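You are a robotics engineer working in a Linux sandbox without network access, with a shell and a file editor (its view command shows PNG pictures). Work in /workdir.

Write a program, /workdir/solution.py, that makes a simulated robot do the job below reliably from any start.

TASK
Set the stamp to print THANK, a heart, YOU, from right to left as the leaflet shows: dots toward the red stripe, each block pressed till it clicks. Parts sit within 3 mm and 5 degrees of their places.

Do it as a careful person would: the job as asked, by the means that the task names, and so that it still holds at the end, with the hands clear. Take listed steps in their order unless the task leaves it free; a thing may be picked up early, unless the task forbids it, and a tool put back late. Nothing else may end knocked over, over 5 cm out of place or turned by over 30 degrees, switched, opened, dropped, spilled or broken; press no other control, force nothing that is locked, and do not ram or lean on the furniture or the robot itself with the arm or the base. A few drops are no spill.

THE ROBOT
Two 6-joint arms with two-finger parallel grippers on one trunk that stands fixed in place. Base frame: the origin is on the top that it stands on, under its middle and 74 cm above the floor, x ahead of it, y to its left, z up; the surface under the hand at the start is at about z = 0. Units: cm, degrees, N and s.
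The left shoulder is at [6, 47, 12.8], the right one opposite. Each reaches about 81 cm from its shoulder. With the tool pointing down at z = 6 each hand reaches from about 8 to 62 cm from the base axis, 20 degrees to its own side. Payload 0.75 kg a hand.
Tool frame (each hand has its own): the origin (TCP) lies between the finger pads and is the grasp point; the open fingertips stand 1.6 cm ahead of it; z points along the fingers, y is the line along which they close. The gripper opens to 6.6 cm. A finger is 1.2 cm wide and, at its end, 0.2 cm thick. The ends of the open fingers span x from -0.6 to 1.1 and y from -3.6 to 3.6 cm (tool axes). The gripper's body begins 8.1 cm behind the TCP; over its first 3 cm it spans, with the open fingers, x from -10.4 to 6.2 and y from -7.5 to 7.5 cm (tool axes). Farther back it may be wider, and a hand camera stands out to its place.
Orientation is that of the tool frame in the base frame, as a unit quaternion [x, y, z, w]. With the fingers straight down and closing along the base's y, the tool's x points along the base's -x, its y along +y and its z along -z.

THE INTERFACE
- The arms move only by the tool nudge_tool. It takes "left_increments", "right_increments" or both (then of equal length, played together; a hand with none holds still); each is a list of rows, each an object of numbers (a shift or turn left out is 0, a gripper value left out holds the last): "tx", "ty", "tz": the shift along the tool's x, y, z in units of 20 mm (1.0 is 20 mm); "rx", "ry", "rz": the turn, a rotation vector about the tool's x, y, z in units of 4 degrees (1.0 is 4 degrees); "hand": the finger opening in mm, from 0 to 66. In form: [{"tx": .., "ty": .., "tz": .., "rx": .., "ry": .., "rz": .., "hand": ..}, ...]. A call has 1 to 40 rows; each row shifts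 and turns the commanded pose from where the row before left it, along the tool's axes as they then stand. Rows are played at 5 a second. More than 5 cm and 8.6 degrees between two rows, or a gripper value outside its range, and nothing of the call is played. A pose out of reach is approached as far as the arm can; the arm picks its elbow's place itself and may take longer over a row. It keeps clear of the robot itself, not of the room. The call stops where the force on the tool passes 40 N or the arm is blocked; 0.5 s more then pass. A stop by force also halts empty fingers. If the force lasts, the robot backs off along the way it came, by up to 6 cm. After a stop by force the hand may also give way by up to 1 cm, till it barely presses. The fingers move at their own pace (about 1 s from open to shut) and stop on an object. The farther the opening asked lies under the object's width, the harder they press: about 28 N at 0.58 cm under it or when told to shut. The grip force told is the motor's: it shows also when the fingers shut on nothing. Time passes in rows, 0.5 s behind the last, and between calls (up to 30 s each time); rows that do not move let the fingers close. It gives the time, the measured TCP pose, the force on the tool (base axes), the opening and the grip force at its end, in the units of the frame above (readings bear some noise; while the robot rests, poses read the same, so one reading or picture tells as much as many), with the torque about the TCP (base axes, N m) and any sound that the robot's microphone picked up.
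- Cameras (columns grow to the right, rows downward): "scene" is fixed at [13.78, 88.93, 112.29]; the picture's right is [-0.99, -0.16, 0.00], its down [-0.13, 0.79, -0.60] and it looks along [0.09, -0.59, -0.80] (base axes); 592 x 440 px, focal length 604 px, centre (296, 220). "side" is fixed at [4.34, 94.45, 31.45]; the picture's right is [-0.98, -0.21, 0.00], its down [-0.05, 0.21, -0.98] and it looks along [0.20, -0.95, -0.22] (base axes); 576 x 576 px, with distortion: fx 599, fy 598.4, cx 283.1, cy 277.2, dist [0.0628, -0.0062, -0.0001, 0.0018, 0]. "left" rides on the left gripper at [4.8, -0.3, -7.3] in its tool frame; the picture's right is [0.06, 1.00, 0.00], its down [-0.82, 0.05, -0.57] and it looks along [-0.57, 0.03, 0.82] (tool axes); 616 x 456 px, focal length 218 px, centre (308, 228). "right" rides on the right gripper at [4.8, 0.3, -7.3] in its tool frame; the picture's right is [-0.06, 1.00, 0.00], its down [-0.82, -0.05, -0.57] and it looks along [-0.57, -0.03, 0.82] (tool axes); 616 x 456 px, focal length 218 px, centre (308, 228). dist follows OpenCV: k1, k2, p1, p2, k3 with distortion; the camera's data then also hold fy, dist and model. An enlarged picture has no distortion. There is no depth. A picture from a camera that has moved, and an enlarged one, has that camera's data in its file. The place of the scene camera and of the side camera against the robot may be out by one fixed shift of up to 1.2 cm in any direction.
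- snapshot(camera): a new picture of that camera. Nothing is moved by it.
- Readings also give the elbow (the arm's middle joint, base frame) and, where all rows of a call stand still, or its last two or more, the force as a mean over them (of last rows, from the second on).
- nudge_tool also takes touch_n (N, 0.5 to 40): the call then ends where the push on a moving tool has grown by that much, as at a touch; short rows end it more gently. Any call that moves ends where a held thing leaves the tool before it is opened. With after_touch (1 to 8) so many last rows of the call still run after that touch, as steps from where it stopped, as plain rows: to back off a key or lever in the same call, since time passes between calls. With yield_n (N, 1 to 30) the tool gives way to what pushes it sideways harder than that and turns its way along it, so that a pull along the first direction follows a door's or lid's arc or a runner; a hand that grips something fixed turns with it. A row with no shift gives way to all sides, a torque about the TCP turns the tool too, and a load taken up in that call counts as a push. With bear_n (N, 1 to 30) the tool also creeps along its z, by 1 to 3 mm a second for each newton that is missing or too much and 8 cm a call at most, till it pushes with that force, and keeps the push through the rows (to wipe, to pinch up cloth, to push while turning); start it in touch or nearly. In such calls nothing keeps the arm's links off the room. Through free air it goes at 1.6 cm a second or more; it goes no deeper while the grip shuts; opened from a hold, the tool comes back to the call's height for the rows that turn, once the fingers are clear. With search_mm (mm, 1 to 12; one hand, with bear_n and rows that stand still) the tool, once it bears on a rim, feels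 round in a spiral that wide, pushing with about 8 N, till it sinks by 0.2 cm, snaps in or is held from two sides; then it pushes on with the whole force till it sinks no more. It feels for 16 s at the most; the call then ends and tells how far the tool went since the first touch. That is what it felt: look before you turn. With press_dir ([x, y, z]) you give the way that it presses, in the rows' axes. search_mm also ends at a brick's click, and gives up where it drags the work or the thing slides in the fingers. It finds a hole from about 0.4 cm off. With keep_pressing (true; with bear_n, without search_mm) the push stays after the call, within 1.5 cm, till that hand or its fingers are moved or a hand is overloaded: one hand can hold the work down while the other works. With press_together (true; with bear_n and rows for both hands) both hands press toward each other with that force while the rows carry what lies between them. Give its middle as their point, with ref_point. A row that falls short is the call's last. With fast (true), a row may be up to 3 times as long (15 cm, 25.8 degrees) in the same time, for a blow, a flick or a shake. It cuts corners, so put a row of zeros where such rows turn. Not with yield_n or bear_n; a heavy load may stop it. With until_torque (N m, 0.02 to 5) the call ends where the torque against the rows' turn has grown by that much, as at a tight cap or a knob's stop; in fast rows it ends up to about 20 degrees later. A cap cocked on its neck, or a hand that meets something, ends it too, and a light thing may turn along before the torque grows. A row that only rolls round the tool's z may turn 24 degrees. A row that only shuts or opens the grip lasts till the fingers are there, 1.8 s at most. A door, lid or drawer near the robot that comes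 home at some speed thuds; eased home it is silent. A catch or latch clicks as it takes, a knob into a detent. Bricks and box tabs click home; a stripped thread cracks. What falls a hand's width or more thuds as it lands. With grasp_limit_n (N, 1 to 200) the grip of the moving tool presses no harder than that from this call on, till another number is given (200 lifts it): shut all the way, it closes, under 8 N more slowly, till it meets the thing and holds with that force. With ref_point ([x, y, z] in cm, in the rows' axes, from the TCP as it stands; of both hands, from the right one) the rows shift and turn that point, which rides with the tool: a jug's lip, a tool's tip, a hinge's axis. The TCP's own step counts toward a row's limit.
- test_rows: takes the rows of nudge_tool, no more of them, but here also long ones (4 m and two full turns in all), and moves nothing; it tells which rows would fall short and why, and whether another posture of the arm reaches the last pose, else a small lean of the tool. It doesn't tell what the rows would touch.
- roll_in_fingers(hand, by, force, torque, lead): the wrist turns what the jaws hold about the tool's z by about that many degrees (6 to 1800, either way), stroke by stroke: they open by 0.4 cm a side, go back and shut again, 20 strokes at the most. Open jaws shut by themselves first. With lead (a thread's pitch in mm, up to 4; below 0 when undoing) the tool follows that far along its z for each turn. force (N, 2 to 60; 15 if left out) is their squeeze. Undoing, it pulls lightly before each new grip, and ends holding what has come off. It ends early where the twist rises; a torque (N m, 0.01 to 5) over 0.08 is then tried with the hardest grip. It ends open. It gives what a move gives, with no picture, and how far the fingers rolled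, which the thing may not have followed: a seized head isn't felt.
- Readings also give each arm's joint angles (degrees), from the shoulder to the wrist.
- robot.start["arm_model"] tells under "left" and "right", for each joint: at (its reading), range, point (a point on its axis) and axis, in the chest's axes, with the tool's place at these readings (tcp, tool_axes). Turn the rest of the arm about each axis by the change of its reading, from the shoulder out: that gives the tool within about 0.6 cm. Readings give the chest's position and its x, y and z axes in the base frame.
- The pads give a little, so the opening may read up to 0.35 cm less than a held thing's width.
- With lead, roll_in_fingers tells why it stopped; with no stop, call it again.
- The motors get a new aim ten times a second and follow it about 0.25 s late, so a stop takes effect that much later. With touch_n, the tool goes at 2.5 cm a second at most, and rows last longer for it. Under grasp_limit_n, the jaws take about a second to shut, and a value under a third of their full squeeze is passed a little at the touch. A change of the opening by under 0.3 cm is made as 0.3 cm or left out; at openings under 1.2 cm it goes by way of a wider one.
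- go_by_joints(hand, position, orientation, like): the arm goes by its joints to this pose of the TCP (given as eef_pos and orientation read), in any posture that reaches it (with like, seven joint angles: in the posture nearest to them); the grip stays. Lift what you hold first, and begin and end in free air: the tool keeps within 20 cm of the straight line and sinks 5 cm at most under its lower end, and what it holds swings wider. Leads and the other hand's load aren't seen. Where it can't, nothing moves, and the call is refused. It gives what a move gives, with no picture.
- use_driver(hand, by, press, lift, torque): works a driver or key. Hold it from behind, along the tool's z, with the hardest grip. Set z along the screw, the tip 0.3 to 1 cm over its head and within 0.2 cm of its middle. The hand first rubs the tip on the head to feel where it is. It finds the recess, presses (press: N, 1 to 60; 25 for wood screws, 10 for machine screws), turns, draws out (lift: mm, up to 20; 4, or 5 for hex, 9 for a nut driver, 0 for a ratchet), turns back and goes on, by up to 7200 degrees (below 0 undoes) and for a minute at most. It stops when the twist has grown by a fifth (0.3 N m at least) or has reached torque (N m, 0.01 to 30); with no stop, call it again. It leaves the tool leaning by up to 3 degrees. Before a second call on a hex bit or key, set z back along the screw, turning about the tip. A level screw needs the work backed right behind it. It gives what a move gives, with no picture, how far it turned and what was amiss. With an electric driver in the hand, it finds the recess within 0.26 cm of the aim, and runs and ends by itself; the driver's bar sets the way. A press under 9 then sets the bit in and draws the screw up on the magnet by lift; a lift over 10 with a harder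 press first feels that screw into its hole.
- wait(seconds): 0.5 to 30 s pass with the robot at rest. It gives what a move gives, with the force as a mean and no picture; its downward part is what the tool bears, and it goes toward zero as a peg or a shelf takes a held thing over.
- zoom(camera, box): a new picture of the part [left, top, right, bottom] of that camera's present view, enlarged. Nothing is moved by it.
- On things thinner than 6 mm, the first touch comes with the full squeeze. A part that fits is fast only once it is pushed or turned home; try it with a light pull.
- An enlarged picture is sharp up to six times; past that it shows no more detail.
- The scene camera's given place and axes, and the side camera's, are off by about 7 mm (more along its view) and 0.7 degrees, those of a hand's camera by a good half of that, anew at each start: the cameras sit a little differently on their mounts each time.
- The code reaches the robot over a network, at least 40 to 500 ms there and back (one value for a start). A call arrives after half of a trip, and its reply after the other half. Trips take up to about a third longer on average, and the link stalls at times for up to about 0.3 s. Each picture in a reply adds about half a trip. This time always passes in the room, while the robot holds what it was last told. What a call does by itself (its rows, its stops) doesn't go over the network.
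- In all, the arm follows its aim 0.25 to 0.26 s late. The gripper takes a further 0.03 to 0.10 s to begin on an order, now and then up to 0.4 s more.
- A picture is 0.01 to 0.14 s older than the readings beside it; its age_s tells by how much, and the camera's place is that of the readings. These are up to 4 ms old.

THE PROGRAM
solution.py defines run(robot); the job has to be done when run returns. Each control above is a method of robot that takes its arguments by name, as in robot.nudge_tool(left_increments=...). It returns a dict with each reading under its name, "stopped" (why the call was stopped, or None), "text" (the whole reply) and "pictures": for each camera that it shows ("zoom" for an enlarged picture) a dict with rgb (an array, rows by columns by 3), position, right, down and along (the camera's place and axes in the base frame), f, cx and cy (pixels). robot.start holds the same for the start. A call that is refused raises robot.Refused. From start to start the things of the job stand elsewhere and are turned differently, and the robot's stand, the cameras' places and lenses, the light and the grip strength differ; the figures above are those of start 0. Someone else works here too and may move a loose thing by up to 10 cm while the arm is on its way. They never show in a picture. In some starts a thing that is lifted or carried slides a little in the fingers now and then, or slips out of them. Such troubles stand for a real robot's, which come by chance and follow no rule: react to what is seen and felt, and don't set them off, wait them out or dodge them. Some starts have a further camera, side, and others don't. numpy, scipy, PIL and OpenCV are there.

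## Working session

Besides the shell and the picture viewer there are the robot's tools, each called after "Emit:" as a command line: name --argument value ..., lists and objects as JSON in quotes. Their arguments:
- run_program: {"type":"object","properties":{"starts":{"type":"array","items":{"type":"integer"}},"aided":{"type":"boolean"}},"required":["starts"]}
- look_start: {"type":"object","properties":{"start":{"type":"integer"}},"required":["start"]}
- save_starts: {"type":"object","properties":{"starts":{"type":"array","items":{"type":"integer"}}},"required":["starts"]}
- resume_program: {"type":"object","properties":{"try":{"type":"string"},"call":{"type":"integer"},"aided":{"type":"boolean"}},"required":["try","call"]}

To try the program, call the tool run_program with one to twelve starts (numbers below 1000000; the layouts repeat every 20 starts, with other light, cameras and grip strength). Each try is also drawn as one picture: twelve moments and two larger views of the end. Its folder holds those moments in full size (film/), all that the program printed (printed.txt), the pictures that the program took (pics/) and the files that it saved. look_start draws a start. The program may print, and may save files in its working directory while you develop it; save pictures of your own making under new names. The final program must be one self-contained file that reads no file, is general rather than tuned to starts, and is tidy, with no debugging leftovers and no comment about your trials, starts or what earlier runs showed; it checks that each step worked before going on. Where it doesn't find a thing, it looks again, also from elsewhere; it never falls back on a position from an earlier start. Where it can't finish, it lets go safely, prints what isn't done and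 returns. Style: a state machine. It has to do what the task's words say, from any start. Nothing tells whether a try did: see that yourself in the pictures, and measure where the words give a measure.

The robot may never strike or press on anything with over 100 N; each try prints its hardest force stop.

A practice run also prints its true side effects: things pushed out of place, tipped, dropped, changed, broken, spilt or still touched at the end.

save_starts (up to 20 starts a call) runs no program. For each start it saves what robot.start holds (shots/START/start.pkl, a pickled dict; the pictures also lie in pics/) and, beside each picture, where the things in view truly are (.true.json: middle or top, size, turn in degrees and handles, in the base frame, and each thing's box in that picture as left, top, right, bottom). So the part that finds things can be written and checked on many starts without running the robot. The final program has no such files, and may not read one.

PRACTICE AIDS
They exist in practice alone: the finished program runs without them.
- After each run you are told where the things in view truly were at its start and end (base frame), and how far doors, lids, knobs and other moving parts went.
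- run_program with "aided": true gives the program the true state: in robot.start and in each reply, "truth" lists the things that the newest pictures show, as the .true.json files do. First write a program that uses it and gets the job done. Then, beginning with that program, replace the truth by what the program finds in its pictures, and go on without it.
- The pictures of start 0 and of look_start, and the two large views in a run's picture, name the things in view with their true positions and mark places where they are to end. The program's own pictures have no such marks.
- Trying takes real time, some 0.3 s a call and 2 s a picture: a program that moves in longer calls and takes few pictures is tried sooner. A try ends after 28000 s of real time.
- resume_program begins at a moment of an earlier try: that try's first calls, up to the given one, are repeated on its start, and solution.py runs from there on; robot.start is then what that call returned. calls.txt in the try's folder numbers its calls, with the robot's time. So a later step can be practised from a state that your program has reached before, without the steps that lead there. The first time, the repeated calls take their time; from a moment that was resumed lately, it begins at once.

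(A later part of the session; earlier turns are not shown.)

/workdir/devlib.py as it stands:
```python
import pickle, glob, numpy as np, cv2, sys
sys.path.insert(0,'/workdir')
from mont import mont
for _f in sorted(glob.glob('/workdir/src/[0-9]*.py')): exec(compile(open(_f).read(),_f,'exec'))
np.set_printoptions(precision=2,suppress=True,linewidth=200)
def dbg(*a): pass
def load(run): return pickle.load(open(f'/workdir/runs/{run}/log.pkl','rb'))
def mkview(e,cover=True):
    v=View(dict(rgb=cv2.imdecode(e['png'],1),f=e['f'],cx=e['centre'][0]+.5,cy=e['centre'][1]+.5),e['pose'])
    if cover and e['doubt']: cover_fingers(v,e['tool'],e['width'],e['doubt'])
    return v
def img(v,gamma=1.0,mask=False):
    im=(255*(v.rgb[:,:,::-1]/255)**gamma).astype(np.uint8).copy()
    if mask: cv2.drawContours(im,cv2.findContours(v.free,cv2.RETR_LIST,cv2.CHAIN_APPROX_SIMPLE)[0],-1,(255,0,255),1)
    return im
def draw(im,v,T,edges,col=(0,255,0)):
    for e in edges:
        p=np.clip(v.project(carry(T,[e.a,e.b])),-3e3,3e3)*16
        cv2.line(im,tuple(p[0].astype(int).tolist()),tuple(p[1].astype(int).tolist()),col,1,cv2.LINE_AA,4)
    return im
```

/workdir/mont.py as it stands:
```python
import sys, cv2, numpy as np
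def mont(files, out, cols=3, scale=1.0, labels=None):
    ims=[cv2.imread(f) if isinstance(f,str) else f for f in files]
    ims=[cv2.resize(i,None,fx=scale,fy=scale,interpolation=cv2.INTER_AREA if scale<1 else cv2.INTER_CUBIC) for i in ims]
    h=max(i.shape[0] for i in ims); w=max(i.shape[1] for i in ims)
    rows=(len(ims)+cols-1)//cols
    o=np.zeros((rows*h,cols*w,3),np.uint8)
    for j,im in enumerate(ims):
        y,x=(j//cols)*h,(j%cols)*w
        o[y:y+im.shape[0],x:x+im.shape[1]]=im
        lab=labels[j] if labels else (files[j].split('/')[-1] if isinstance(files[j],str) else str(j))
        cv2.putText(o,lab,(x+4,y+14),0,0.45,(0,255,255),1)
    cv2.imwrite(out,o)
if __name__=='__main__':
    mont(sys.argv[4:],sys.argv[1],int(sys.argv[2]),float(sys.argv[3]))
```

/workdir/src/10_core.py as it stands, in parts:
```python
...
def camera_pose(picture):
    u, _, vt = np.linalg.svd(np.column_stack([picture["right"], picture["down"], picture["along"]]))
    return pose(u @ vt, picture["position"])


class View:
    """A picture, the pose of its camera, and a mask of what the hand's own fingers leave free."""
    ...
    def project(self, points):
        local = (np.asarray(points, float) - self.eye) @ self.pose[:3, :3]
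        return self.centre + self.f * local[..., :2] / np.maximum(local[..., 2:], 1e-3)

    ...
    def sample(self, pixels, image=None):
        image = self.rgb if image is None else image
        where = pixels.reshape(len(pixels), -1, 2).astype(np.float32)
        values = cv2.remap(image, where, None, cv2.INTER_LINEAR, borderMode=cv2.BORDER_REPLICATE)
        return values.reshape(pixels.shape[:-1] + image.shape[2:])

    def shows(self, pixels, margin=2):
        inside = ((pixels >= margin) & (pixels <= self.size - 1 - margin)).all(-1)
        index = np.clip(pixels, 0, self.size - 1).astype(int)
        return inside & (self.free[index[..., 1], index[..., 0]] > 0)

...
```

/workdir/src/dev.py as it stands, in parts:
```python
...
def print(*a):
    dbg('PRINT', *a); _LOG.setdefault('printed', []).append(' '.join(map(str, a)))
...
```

Emit:
run_program --starts '[9,3,1,18]' --aided true

```text
start 9: the program ran to its end; ended at 397 s after 220 calls; force stops 0; side effects: none; picture: runs/005_start9/film.png
truly, at the start (base frame, cm): letter a block middle [27.5, 20.7, 2.3], turned -90.0 degrees; heart type block middle [32.0, 8.3, 1.7], turned -93.0 degrees; letter k block middle [10.2, 17.2, 0.9], turned 86.0 degrees; letter n block middle [13.3, 1.6, 1.3], turned -105.0 degrees; letter h block middle [30.9, -25.9, 1.7], turned 24.0 degrees; letter o block middle [31.9, -31.6, 1.7], turned -55.0 degrees; letter t block middle [28.6, -39.1, 1.7], turned 91.0 degrees; letter u block middle [17.0, -25.3, 1.7], turned 166.0 degrees; letter y block middle [22.9, -40.8, 1.7], turned -103.0 degrees; letter v block middle [20.0, -29.5, 2.3], turned -90.0 degrees; brown type holder middle [23.0, -7.0, 1.9], turned -90.0 degrees; blue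 project board middle [31.5, -7.0, 0.4], turned -90.0 degrees; stamp leaflet middle [59.5, -15.8, 13.3], turned -91.0 degrees; letter e block middle [27.5, 15.5, 2.3], turned -90.0 degrees
truly, at the end (base frame, cm): letter a block middle [27.5, 20.7, 2.3], turned -90.0 degrees; heart type block middle [24.5, 10.4, 1.7], turned -74.0 degrees; letter k block middle [10.2, 17.2, 0.9], turned 86.0 degrees; letter n block middle [13.3, 1.6, 1.3], turned -105.0 degrees; letter h block middle [30.9, -25.9, 1.7], turned 24.0 degrees; letter o block middle [31.9, -31.6, 1.7], turned -55.0 degrees; letter t block middle [28.6, -39.1, 1.7], turned 91.0 degrees; letter u block middle [17.0, -25.3, 1.7], turned 166.0 degrees; letter y block middle [22.9, -40.8, 1.7], turned -103.0 degrees; letter v block middle [20.0, -29.5, 2.3], turned -90.0 degrees; letter e block middle [27.5, 15.5, 2.3], turned -90.0 degrees; letter l block middle [20.0, 15.5, 2.3], turned -90.0 degrees; stamp leaflet middle [59.5, -15.8, 13.3], turned -91.0 degrees; brown type holder middle [23.0, -7.0, 1.9], turned -90.0 degrees; blue project board middle [31.5, -7.0, 0.4], turned -90.0 degrees
real 230 cpu 7 views 59

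start 3: the program ran to its end; ended at 382 s after 216 calls; force stops 0; side effects: none; picture: runs/005_start3/film.png
truly, at the start (base frame, cm): letter a block middle [22.5, 25.7, 2.3], turned -90.0 degrees; heart type block middle [22.5, 15.3, 2.3], turned -90.0 degrees; letter k block middle [5.0, 24.4, 0.9], turned -180.0 degrees; letter n block middle [6.0, 8.0, 0.9], turned -158.0 degrees; letter h block middle [26.5, -14.3, 1.7], turned -10.0 degrees; letter o block middle [26.9, -26.7, 1.7], turned 12.0 degrees; letter t block middle [29.1, -32.8, 1.7], turned 91.0 degrees; letter u block middle [17.6, -20.2, 1.7], turned -58.0 degrees; letter y block middle [10.6, -29.0, 1.7], turned -176.0 degrees; blue project board middle [26.5, -2.0, 0.4], turned -90.0 degrees; stamp leaflet middle [56.7, -3.9, 13.3], turned -94.0 degrees; brown type holder middle [18.0, -2.0, 1.9], turned -90.0 degrees; letter e block middle [22.5, 20.5, 2.3], turned -90.0 degrees; letter v block middle [15.0, -24.5, 2.3], turned -90.0 degrees; letter l block middle [15.0, 20.5, 2.3], turned -90.0 degrees
truly, at the end (base frame, cm): letter a block middle [22.5, 25.7, 2.3], turned -90.0 degrees; heart type block middle [22.5, 15.3, 2.3], turned -90.0 degrees; letter k block middle [5.0, 24.4, 0.9], turned -180.0 degrees; letter n block middle [6.0, 8.0, 0.9], turned -158.0 degrees; letter h block middle [26.5, -14.3, 1.7], turned -10.0 degrees; letter o block middle [26.9, -26.7, 1.7], turned 12.0 degrees; letter t block middle [29.1, -32.8, 1.7], turned 91.0 degrees; letter u block middle [17.6, -20.2, 1.7], turned -58.0 degrees; letter y block middle [10.6, -29.0, 1.7], turned -176.0 degrees; letter v block middle [15.0, -24.5, 2.3], turned -90.0 degrees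; letter e block middle [22.5, 20.5, 2.3], turned -90.0 degrees; letter l block middle [15.0, 20.5, 2.3], turned -90.0 degrees
real 220 cpu 7 views 58

start 1: the program ran to its end; ended at 350 s after 175 calls; force stops 0; side effects: none; picture: runs/005_start1/film.png
truly, at the start (base frame, cm): letter a block middle [22.5, 30.7, 2.3], turned -90.0 degrees; heart type block middle [22.5, 20.3, 2.3], turned -90.0 degrees; letter k block middle [5.1, 31.3, 0.9], turned -156.0 degrees; letter n block middle [8.0, 20.1, 0.9], turned -158.0 degrees; letter h block middle [25.3, -9.6, 1.7], turned 43.0 degrees; letter o block middle [24.7, -21.2, 1.7], turned -179.0 degrees; letter t block middle [22.8, -30.2, 1.7], turned 115.0 degrees; letter u block middle [6.9, -11.3, 0.9], turned -175.0 degrees; letter y block middle [9.4, -23.2, 1.5], turned -180.0 degrees; blue project board middle [26.5, 3.0, 0.4], turned -90.0 degrees; letter v block middle [15.0, -19.5, 2.3], turned -90.0 degrees; letter e block middle [22.5, 25.5, 2.3], turned -90.0 degrees; brown type holder middle [18.0, 3.0, 1.9], turned -90.0 degrees; stamp leaflet middle [55.8, -1.0, 13.3], turned -93.0 degrees; letter l block middle [15.0, 25.5, 2.3], turned -90.0 degrees
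truly, at the end (base frame, cm): letter a block middle [13.8, 34.4, 2.3], turned -88.0 degrees; heart type block middle [22.5, 20.3, 2.3], turned -90.0 degrees; letter k block middle [5.1, 31.3, 0.9], turned -156.0 degrees; letter n block middle [8.0, 20.1, 0.9], turned -158.0 degrees; letter h block middle [25.3, -9.6, 1.7], turned 44.0 degrees; letter o block middle [24.7, -21.2, 1.7], turned -179.0 degrees; letter t block middle [22.8, -30.2, 1.7], turned 115.0 degrees; letter u block middle [6.9, -11.3, 0.9], turned -175.0 degrees; letter y block middle [9.4, -23.2, 1.5], turned -180.0 degrees; letter v block middle [15.0, -19.5, 2.3], turned -90.0 degrees; letter e block middle [22.5, 25.5, 2.3], turned -90.0 degrees; brown type holder middle [18.0, 3.0, 1.9], turned -90.0 degrees; letter l block middle [15.0, 25.5, 2.3], turned -90.0 degrees; blue project board middle [26.5, 3.0, 0.4], turned -90.0 degrees
CRASH a.travel(tool,ob):
                                                                     ~~~~~~~~^^^^^^^^^
  File "solution.py", line 596, in travel
    self.follow(tools, width)
    ~~~~~~~~~~~^^^^^^^^^^^^^^
  File "solution.py", line 540, in follow
    raise Setback(f"the {self.side} arm was stopped: {reply['stopped']}")
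<run_path>.Setback: the right arm was stopped: stopped in row 24 (right hand): the arm was blocked (upper arm on something outside); the commanded pose is now the measured one

real 200 cpu 7 views 54

start 18: the program ran to its end; ended at 485 s after 231 calls; force stops 0; side effects: none; picture: runs/005_start18/film.png
truly, at the start (base frame, cm): letter a block middle [24.7, 29.6, 1.7], turned -156.0 degrees; heart type block middle [22.5, 20.3, 2.3], turned -90.0 degrees; letter k block middle [12.5, 36.3, 1.7], turned 19.0 degrees; letter n block middle [5.6, 21.4, 0.9], turned -60.0 degrees; letter h block middle [24.1, -15.1, 1.7], turned -50.0 degrees; letter o block middle [22.5, -19.5, 2.3], turned -90.0 degrees; letter t block middle [27.7, -25.6, 1.7], turned -43.0 degrees; letter u block middle [15.5, -11.2, 1.7], turned 92.0 degrees; letter y block middle [8.7, -22.6, 0.9], turned -91.0 degrees; letter e block middle [22.5, 25.5, 2.3], turned -90.0 degrees; letter v block middle [15.0, -19.5, 2.3], turned -90.0 degrees; stamp leaflet middle [56.7, 6.6, 13.3], turned -90.0 degrees; blue project board middle [26.5, 3.0, 0.4], turned -90.0 degrees; letter l block middle [15.0, 25.5, 2.3], turned -90.0 degrees; brown type holder middle [18.0, 3.0, 1.9], turned -90.0 degrees
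truly, at the end (base frame, cm): letter a block middle [24.7, 29.6, 1.7], turned -156.0 degrees; heart type block middle [22.5, 20.3, 2.3], turned -90.0 degrees; letter k block middle [12.5, 36.3, 1.7], turned 19.0 degrees; letter n block middle [5.6, 21.4, 0.9], turned -60.0 degrees; letter h block middle [24.1, -15.1, 1.7], turned -50.0 degrees; letter o block middle [22.5, -19.5, 2.3], turned -90.0 degrees; letter t block middle [27.7, -25.6, 1.7], turned -43.0 degrees; letter u block middle [15.5, -11.2, 1.7], turned 92.0 degrees; letter y block middle [8.7, -22.6, 0.9], turned -91.0 degrees; letter e block middle [22.5, 25.5, 2.3], turned -90.0 degrees; letter l block middle [15.0, 25.5, 2.3], turned -90.0 degrees; letter v block middle [15.0, -19.5, 2.3], turned -90.0 degrees
real 265 cpu 8 views 61
```

```bash
cd /workdir; cat runs/005_start9/dev.txt | cut -c1-220; tail -30 runs/005_start1/dev.txt | cut -c1-250
```

```text
[6 3s] mount True [-0.03  0.07 -0.15] [0.04 0.08 0.05]
[10 6s] mount True [-0.25  0.72  0.89] [ 0.02  0.13 -0.14]
[11 6s] scene holder (array([23.01, -6.09,  3.15]), np.float64(1.0), 456)
[14 14s] left view 4 1.0 401 pred err [ 0.06 -0.86  0.11] [ 0.74 -0.98 -1.7 ] track [ 0.27  0.2  -1.18] [-70.25  37.36  44.42   0.6   99.93  92.38]
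[14 14s]    off [ 0.    0.2  -0.01 -1.08 -0.52  0.02] [22.54 -7.42  3.  ]
[17 18s] left view 5 1.0 451 pred err [ 0.04 -0.45  0.23] [ 0.32 -0.7  -0.02] track [ 0.15 -0.12 -0.41] [-88.8   48.3   37.86  29.51 101.72  37.57]
[17 18s]    off [ 0.    0.84 -1.14 -2.08  0.22 -1.34] [22.14 -7.79  3.  ]
[20 23s] left view 6 0.9868421052631579 450 pred err [ 0.49 -0.33  0.3 ] [-0.    0.16 -0.32] track [ 0.13 -0.08  0.27] [-73.45  19.91  86.76   0.76  53.28  -2.04]
[20 23s]    off [ 0.   -0.16  0.82 -1.92 -0.65 -2.04] [22.32 -7.53  3.  ]
[23 26s] left view 7 0.9956140350877193 454 pred err [0.38 0.11 0.04] [0.1  0.13 0.08] track [-0.1   0.14 -0.02] [-73.35   6.97  85.35   0.37  67.75  -1.08]
[23 26s]    off [-0.   -0.31  1.01 -2.18 -0.55 -2.42] [22.27 -7.4   3.  ]
[26 31s] left view 8 1.0 433 pred err [ 0.32  0.22 -0.29] [0.85 0.15 0.  ] track [ 0.16 -0.12  0.3 ] [-56.85  43.72  45.34 -29.17  97.89 -36.46]
[26 31s]    off [-0.   -0.71  1.43 -2.61 -0.34 -1.99] [22.07 -7.11  3.  ]
[29 35s] left view 9 1.0 451 pred err [0.33 0.36 0.08] [0.6  0.29 0.01] track [-0.17  0.09 -0.76] [-73.34  38.07  55.25  -0.33  87.23 -90.79]
[29 35s]    off [ 0.   -0.79  1.56 -2.52 -0.48 -1.7 ] [22.15 -7.06  3.  ]
[32 38s] left view 10 1.0 420 pred err [0.02 0.55 0.12] [0.75 0.11 0.03] track [-0.14  0.04  0.34] [ -75.14   41.17   34.57    0.29  103.83 -143.03]
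[32 38s]    off [ 0.   -1.    2.   -2.42 -0.95 -1.02] [22.18 -7.04  3.  ]
[36 49s] left view 11 1.0 417 pred err [-0.38  0.14  0.15] [ 0.46  1.18 -0.04] track [ 0.18 -0.29 -0.02] [-73.45  47.52  34.72  -0.09  97.33 138.9 ]
[36 49s]    off [ 0.   -1.06  2.15 -2.36 -1.12 -0.32] [22.15 -7.05  3.  ]
[41 62s] right view 12 1.0 470 pred err [1.47 0.46 0.35] [-0.27 -1.56  4.81] track [ 0.23 -0.   -0.56] [72.19  7.08 89.33 -0.84 84.11 94.5 ]
[41 62s]    off [-0.42  0.22  0.12  1.65 -0.11  3.03] [23.11 -6.75  3.  ]
[44 67s] right view 13 1.0 449 pred err [ 0.2   0.24 -0.26] [-0.32 -0.25 -0.  ] track [-0.09  0.12  0.26] [47.67 21.01 82.4  28.51 88.32 25.49]
[44 67s]    off [-0.46  0.07  0.05  1.52  0.2   2.56] [23.27 -6.71  3.  ]
[47 72s] right view 14 0.9912280701754386 452 pred err [-0.25  0.45  0.4 ] [ 0.55  0.23 -0.04] track [ 0.15 -0.01  0.16] [ 66.1   -5.72 121.02   0.61  44.85  -2.  ]
[47 72s]    off [-0.73 -0.44  1.02  2.06  0.    1.94] [22.97 -6.83  3.  ]
[50 75s] right view 15 1.0 456 pred err [-0.21  0.18  0.13] [0.39 0.48 0.11] track [-0.12 -0.05 -0.26] [ 66.63 -20.25 114.94   0.5   65.46  -1.97]
[50 75s]    off [-0.57 -0.66  1.31  1.97  0.05  2.03] [22.75 -6.91  3.  ]
[53 80s] right view 16 1.0 467 pred err [-0.38  0.18 -0.19] [0.31 0.63 0.48] track [ 0.18 -0.01 -0.36] [ 86.43  20.46  84.25 -27.91  87.09 -27.12]
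[53 80s]    off [-0.45 -0.87  1.41  1.85  0.36  1.72] [22.53 -7.03  3.  ]
[56 84s] right view 17 1.0 351 pred err [-0.53 -0.02  0.14] [0.48 1.17 0.03] track [0.06 0.2  0.24] [ 66.38  10.78  95.89  -0.25  72.5  -91.71]
[56 84s]    off [-0.5  -0.78  1.29  1.85  0.43  1.66] [22.5  -7.04  3.  ]
[59 88s] right view 18 1.0 453 pred err [-0.55 -0.29  0.22] [-0.02  1.69  0.19] track [-0.18 -0.08 -0.04] [  65.56   23.68   64.14    0.1    92.77 -143.08]
[59 88s]    off [-0.52 -1.    1.66  1.78  0.04  1.2 ] [22.47 -7.07  3.  ]
[63 99s] right view 19 0.9961685823754789 520 pred err [ 0.06 -0.54  0.19] [-0.25  0.87  0.12] track [ 0.31  0.01 -0.01] [ 68.19  21.46  78.65   0.04  79.47 140.45]
[63 99s]    off [-0.48 -1.01  1.68  1.77 -0.06  1.19] [22.46 -7.08  3.  ]
[65 105s] final [array([ 0.34, -0.91,  1.89, -2.63, -1.06, -2.73]), array([-0.48, -1.01,  1.68,  1.77, -0.06,  1.19])] [22.46 -7.08  3.  ] [  0.     0.   -89.22]
[105 185s] no view letter k block 288.9183118052329
[108 192s] no view letter n block -195.0
[108 192s] no view letter n block -82.08168819476708
[140 250s] no view letter h block 46.91831180523293
[143 254s] no view letter o block 35.0
[168 306s] no view letter u block 76.0
[177 323s] no view letter y block -193.0
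[190 358s] settle [ 0.31 -0.18 -0.03] [-0.44 -0.22 -0.19] [-0.35  0.16 -0.14 -0.44  0.27  0.02]
[191 359s] settle [0.03 0.06 0.11] [ 0.28  0.03 -0.44] [-0.09 -0.11 -0.08  0.16 -0.04  0.28]
[192 360s] settle [-0.03 -0.1  -0.09] [-0.52  0.02  0.46] [ 0.09  0.18 -0.05 -0.24  0.35 -0.27]
[193 361s] settle [-0.    0.15  0.09] [ 0.52 -0.22 -0.12] [ 0.09 -0.18  0.05  0.05 -0.44  0.19]
[194 362s] settle [-0.02  0.    0.05] [ 0.04 -0.06  0.37] [ 0.04 -0.09  0.01 -0.03  0.01 -0.32]
[195 363s] settle [-0.09 -0.07 -0.06] [-0.21  0.18 -0.2 ] [0.04 0.03 0.07 0.07 0.16 0.2 ]
[196 364s] settle [ 0.06  0.08 -0.02] [ 0.12 -0.14  0.21] [ 0.01  0.09 -0.07 -0.07 -0.19 -0.17]
[197 365s] settle [-0.01 -0.04  0.06] [-0.05  0.02 -0.44] [-0.02 -0.07 -0.03  0.    0.15  0.42]
[200 371s] settle [-0.07 -0.21 -0.19] [-0.58  0.28  0.26] [-0.04  0.13  0.2  -0.04  0.31 -0.28]
[201 372s] settle [0.06 0.09 0.01] [ 0.09  0.03 -0.32] [-0.05  0.14 -0.21  0.08  0.01  0.23]
[202 373s] settle [0.08 0.02 0.06] [-0.02 -0.19  0.26] [-0.    0.   -0.13 -0.19  0.05 -0.19]
[203 374s] settle [0.   0.05 0.04] [ 0.2  -0.09 -0.32] [ 0.02 -0.09  0.04  0.02 -0.17  0.33]
[204 375s] settle [-0.17  0.02 -0.01] [-0.12  0.38  0.37] [ 0.09  0.07 -0.07  0.3   0.3  -0.39]
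[205 376s] settle [ 0.   -0.   -0.05] [-0.14  0.04 -0.2 ] [ 0.01  0.11 -0.05 -0.03  0.08  0.23]
[206 377s] settle [0.13 0.04 0.09] [ 0.43 -0.21 -0.21] [-0.15 -0.19  0.08  0.03 -0.37  0.04]
[207 378s] settle [-0.   -0.13 -0.03] [-0.36  0.04  0.26] [-0.02  0.02  0.04 -0.15  0.27 -0.23]
[210 384s] settle [-0.22 -0.05 -0.12] [-0.33  0.43  0.39] [ 0.12  0.1   0.08  0.21  0.32 -0.34]
[211 385s] settle [ 0.08  0.06 -0.04] [ 0.12 -0.09 -0.26] [-0.05  0.09 -0.06 -0.01 -0.18  0.22]
[212 386s] settle [ 0.07 -0.07  0.04] [-0.2  -0.06 -0.09] [-0.05  0.02 -0.1  -0.16  0.22  0.08]
[213 387s] settle [0.09 0.02 0.04] [ 0.11 -0.25  0.07] [-0.02 -0.06  0.02 -0.16 -0.18 -0.04]
[214 388s] settle [-0.1   0.02 -0.13] [ 0.14  0.24 -0.26] [-0.    0.01  0.25  0.29 -0.25  0.17]
[215 389s] settle [ 0.02 -0.13 -0.04] [-0.28 -0.14  0.32] [ 0.02 -0.05  0.16 -0.28  0.06 -0.21]
[216 390s] settle [-0.11  0.14  0.13] [0.23 0.31 0.07] [ 0.04  0.02 -0.29  0.41  0.23 -0.16]
[217 392s] settle [0.1  0.14 0.02] [ 0.44 -0.27 -0.1 ] [-0.02 -0.03  0.01 -0.01 -0.5   0.08]
[50 82s] right view 15 0.9912280701754386 452 pred err [-0.42  0.12  0.17] [0.3  1.57 0.12] track [-0.32 -0.08  0.09] [77.13 -2.79 97.08 -0.22 65.74  1.48]
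[50 82s]    off [-0.19  0.02  0.43  0.53  1.09 -0.56] [17.65  3.23  3.  ]
[53 87s] right view 16 1.0 455 pred err [-0.54 -0.07 -0.39] [0.51 0.76 0.43] track [ 0.07  0.09 -0.53] [ 93.28  41.04  51.37 -28.17  97.03 -34.12]
[53 87s]    off [-0.05 -0.33  0.72  0.22  1.23 -0.55] [17.49  3.07  3.  ]
[56 92s] right view 17 0.9975728155339806 411 pred err [-0.48 -0.38  0.09] [0.   1.38 0.01] track [-0.2  -0.03  0.01] [ 77.7   27.25  72.18  -0.07  80.96 -88.02]
[56 92s]    off [-0.02 -0.37  0.79  0.18  1.19 -0.5 ] [17.4   3.02  3.  ]
[59 96s] right view 18 1.0 463 pred err [-0.34 -0.63  0.14] [-0.17  1.59  0.09] track [-0.01 -0.08  0.31] [  76.15   34.4    46.63   -0.07   98.75 -139.83]
[59 96s]    off [ 0.14 -0.67  1.3   0.08  0.76 -0.24] [17.27  2.95  3.  ]
[63 107s] right view 19 0.9860279441117764 494 pred err [ 0.31 -0.48  0.18] [-0.13  0.52  0.08] track [ 0.3  -0.19 -0.49] [ 77.13  37.93  53.05  -0.28  89.45 141.53]
[63 107s]    off [ 0.49 -0.83  1.57  0.1   0.62  0.58] [17.02  2.9   3.  ]
[65 114s] final [array([-2.55,  0.1 ,  0.78,  1.6 , -2.24,  1.38]), array([ 0.49, -0.83,  1.57,  0.1 ,  0.62,  0.58])] [17.02  2.9   3.  ] [ -0.    -0.   -91.78]
[90 157s] no view letter k block -246.0
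[94 169s] no view letter k block 46.91831180523294
[136 257s] no view letter h block 65.91831180523293
[167 330s] no view letter u block -265.0
[175 350s]   < nudge_tool stopped in row 24 (right hand): the arm was blocked (upper arm on something outside); the commanded pose is now the measured one ['the right upper arm leant on something, up to 42 N', 'hardest press of base, trunk or arm so 
[175 350s] Traceback (most recent call last):
  File "solution.py", line 762, in run
    try: _run(_Rec(robot))
         ~~~~^^^^^^^^^^^^^
  File "solution.py", line 712, in run
    if a.reaches(tool) and min(ob.room(a.side,tool,a.balls()))>2 and a.travel(tool,ob):
                                                                     ~~~~~~~~^^^^^^^^^
  File "solution.py", line 596, in travel
    self.follow(tools, width)
    ~~~~~~~~~~~^^^^^^^^^^^^^^
  File "solution.py", line 540, in follow
    raise Setback(f"the {self.side} arm was stopped: {reply['stopped']}")
<run_path>.Setback: the right arm was stopped: stopped in row 24 (right hand): the arm was blocked (upper arm on something outside); the commanded pose is now the measured one
```

View /workdir/runs/005_start1/film.png

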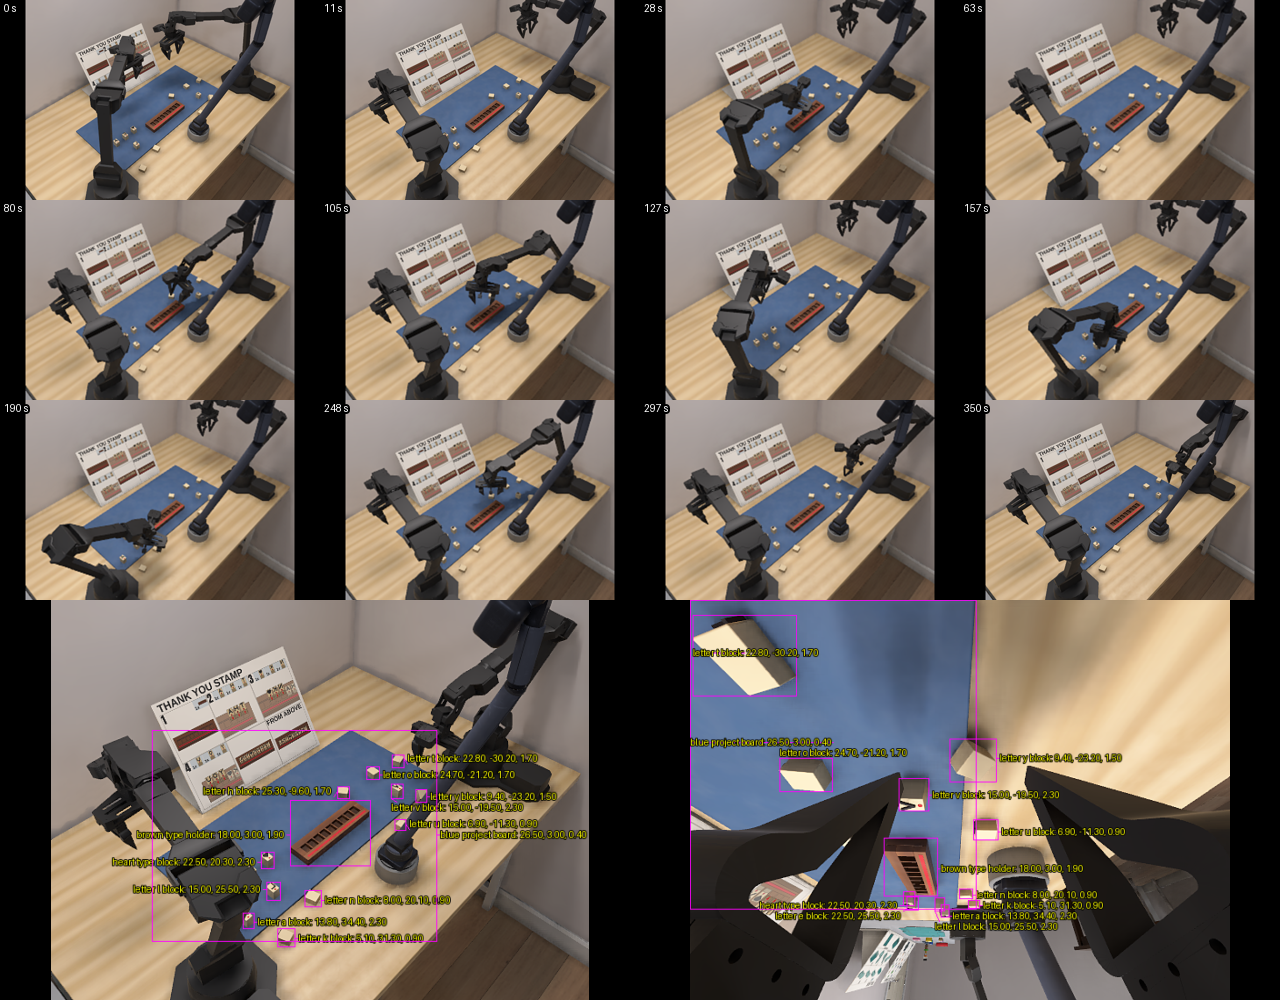

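```bash
cd /workdir; python3 -c "
from devlib import *
L=load('005_start1')
n,k,r=L['calls'][-1]
print(r['text'])
for s in (9,3,1,18):
    L=load(f'005_start{s}')
    for side in ('left','right'):
        E=np.array([r[side+'_elbow'] for n,k,r in L['calls'] if side+'_elbow' in r]); print(s,side,E.min(0),E.max(0))
"
python3 - <<'E'
import sys; sys.path.insert(0,'/workdir')
from mont import mont
mont([f'/workdir/shots/{i}/pics/000_scene.png' for i in range(20)],'/workdir/v/all_scene.jpg',5,0.6,[str(i) for i in range(20)])
E
```

```text
clock: 349.9
left_eef_pos: [29.52, 43.02, 24.61]
left_orientation: [-0.037, 0.999, -0.017, -0.012]
left_contact_force: [-0.7, 0.5, 0.2]
left_ft_torque: [0.02, -0.01, -0.07]
left_gripper_width: 6.59
left_gripper_force: 0.0
left_joint angles: [7.8, -22.1, 0.0, 108.7, 2.2, 94.4, 12.2]
left_elbow: [0.31, 47.79, 42.81]
right_eef_pos: [10.04, -26.21, 9.11]
right_orientation: [0.719, -0.681, -0.091, -0.104]
right_contact_force: [2.2, 0.0, -1.3]
right_ft_torque: [-0.12, 0.04, 0.09]
right_gripper_width: 6.59
right_gripper_force: 0.0
right_joint angles: [75.9, -32.8, 0.0, 148.3, 4.3, 49.1, -19.5]
right_elbow: [3.29, -57.9, 41.18]
right joints allow a turn about the tool's z of: [190.0, -150.0]
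the right upper arm leant on something, up to 42 N
chest position: [-0.0, 0.02, 12.8]
chest axes: [[1.0, 0.0, 0.0], [0.0, 1.0, 0.0], [0.0, 0.0, 1.0]]
hardest press of base, trunk or arm so far: 42 N
stops so far: 1
stopped in row 24 (right hand): the arm was blocked (upper arm on something outside); the commanded pose is now the measured one
9 left [-0.39 20.69 28.4 ] [21.91 52.19 43.39]
9 right [ -4.8  -57.61  37.68] [ 16.81 -30.69  43.41]
3 left [-0.7 23.4 31.6] [17.69 62.31 43.41]
3 right [ -4.89 -62.69  36.48] [ 17.8  -28.5   43.41]
1 left [-0.8  28.71 36.89] [16.82 56.09 43.42]
1 right [ -0.61 -57.9   31.48] [ 17.79 -22.89  43.41]
18 left [-4.51 28.6  37.1 ] [17.   60.1  43.41]
18 right [ -0.81 -56.41  31.7 ] [ 17.6  -23.02  43.41]
```

View /workdir/v/all_scene.jpg

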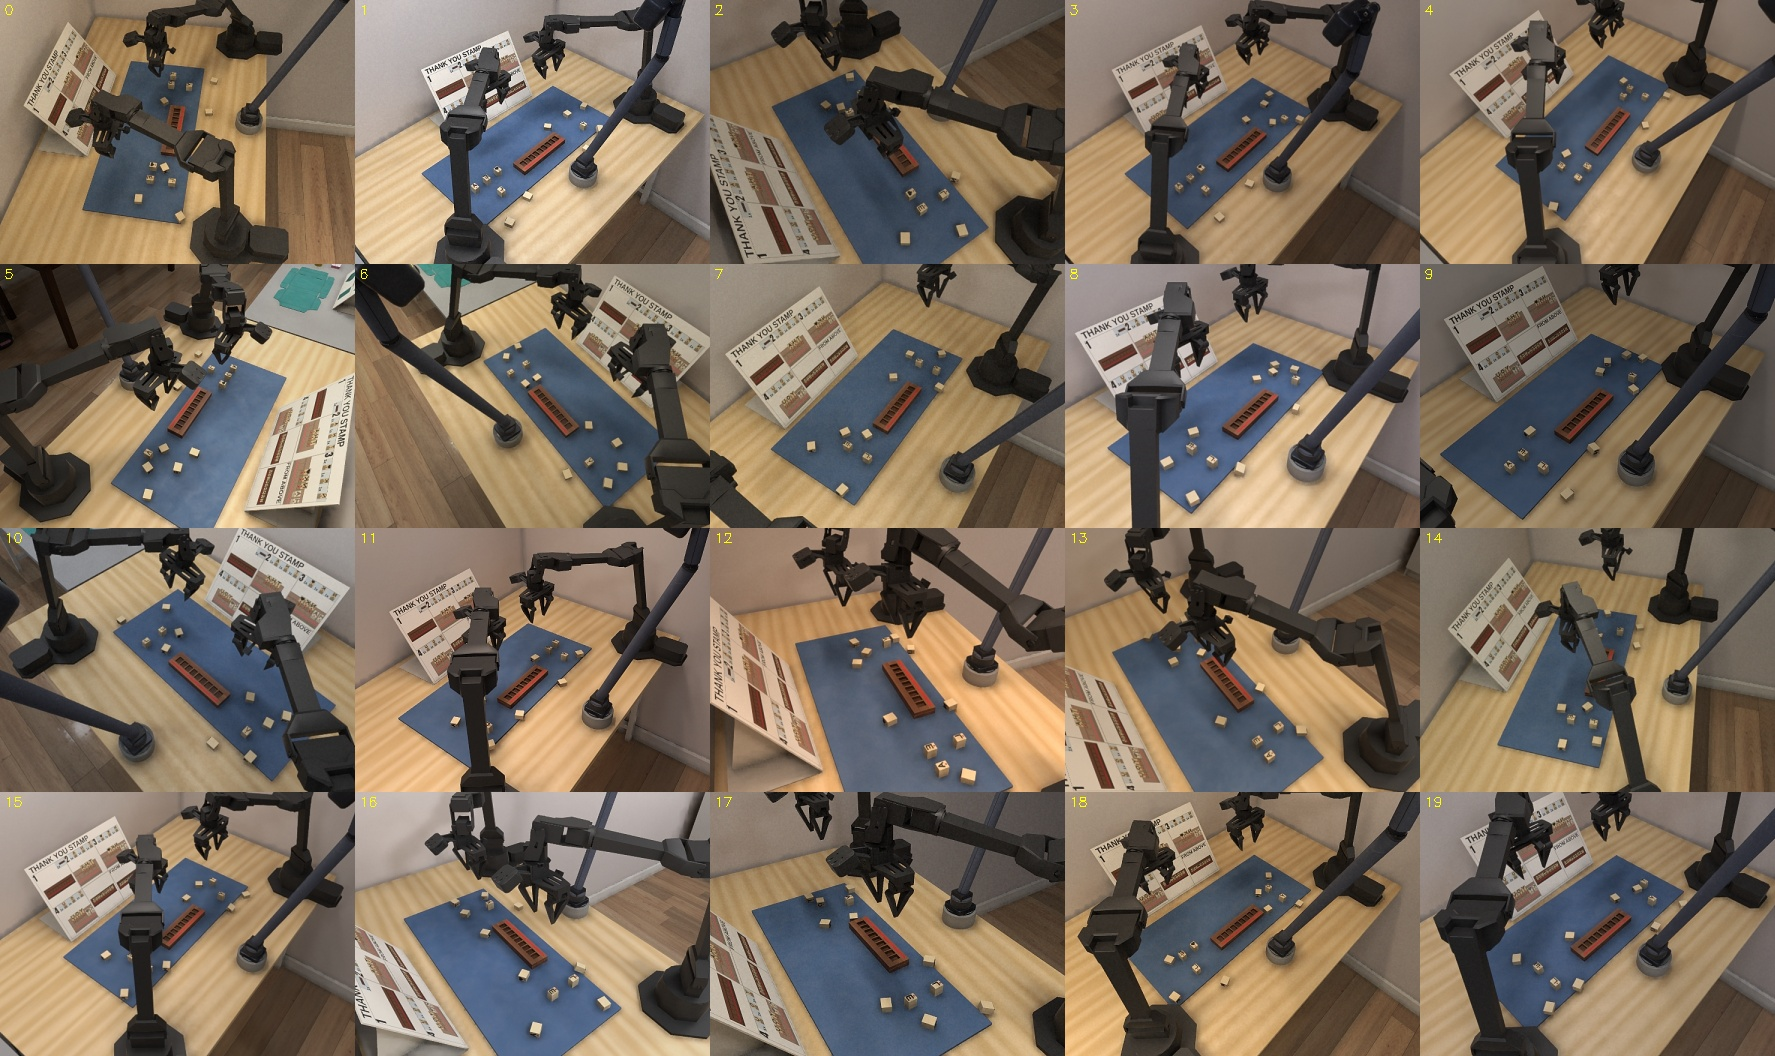

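```bash
cd /workdir; cat > t1.py <<'E'
from devlib import *
import json
ims=[];labs=[]
for s in range(20):
    st=pickle.load(open(f'shots/{s}/start.pkl','rb')); pic=st['pictures']['scene']
    T=json.load(open(f'shots/{s}/pics/000_scene.true.json'))
    T=T if isinstance(T,list) else T['things']
    b=[t for t in T if 'board' in t['name']][0]; c=b.get('centre') or b.get('middle')
    v=View(pic,camera_pose(pic))
    xs=np.arange(60,-50,-.4)+c[0]; ys=np.arange(80,-85,-.4)+c[1]
    P=np.stack([*np.meshgrid(xs,ys,indexing='ij'),np.zeros((len(xs),len(ys)))],-1)
    px=v.project(P); im=v.sample(px)[:,:,::-1]*v.shows(px)[...,None]
    im=im.astype(np.uint8).copy()
    for y in (-60,-65,-70): 
        k=int((80-y)/.4); im[::3,k]=(0,0,255)
    ims.append(im); labs.append(f'{s} {c[0]} {c[1]}')
mont(ims,'v/walls.jpg',4,1,labs)
E
python3 t1.py
```

```text
(no output)
```

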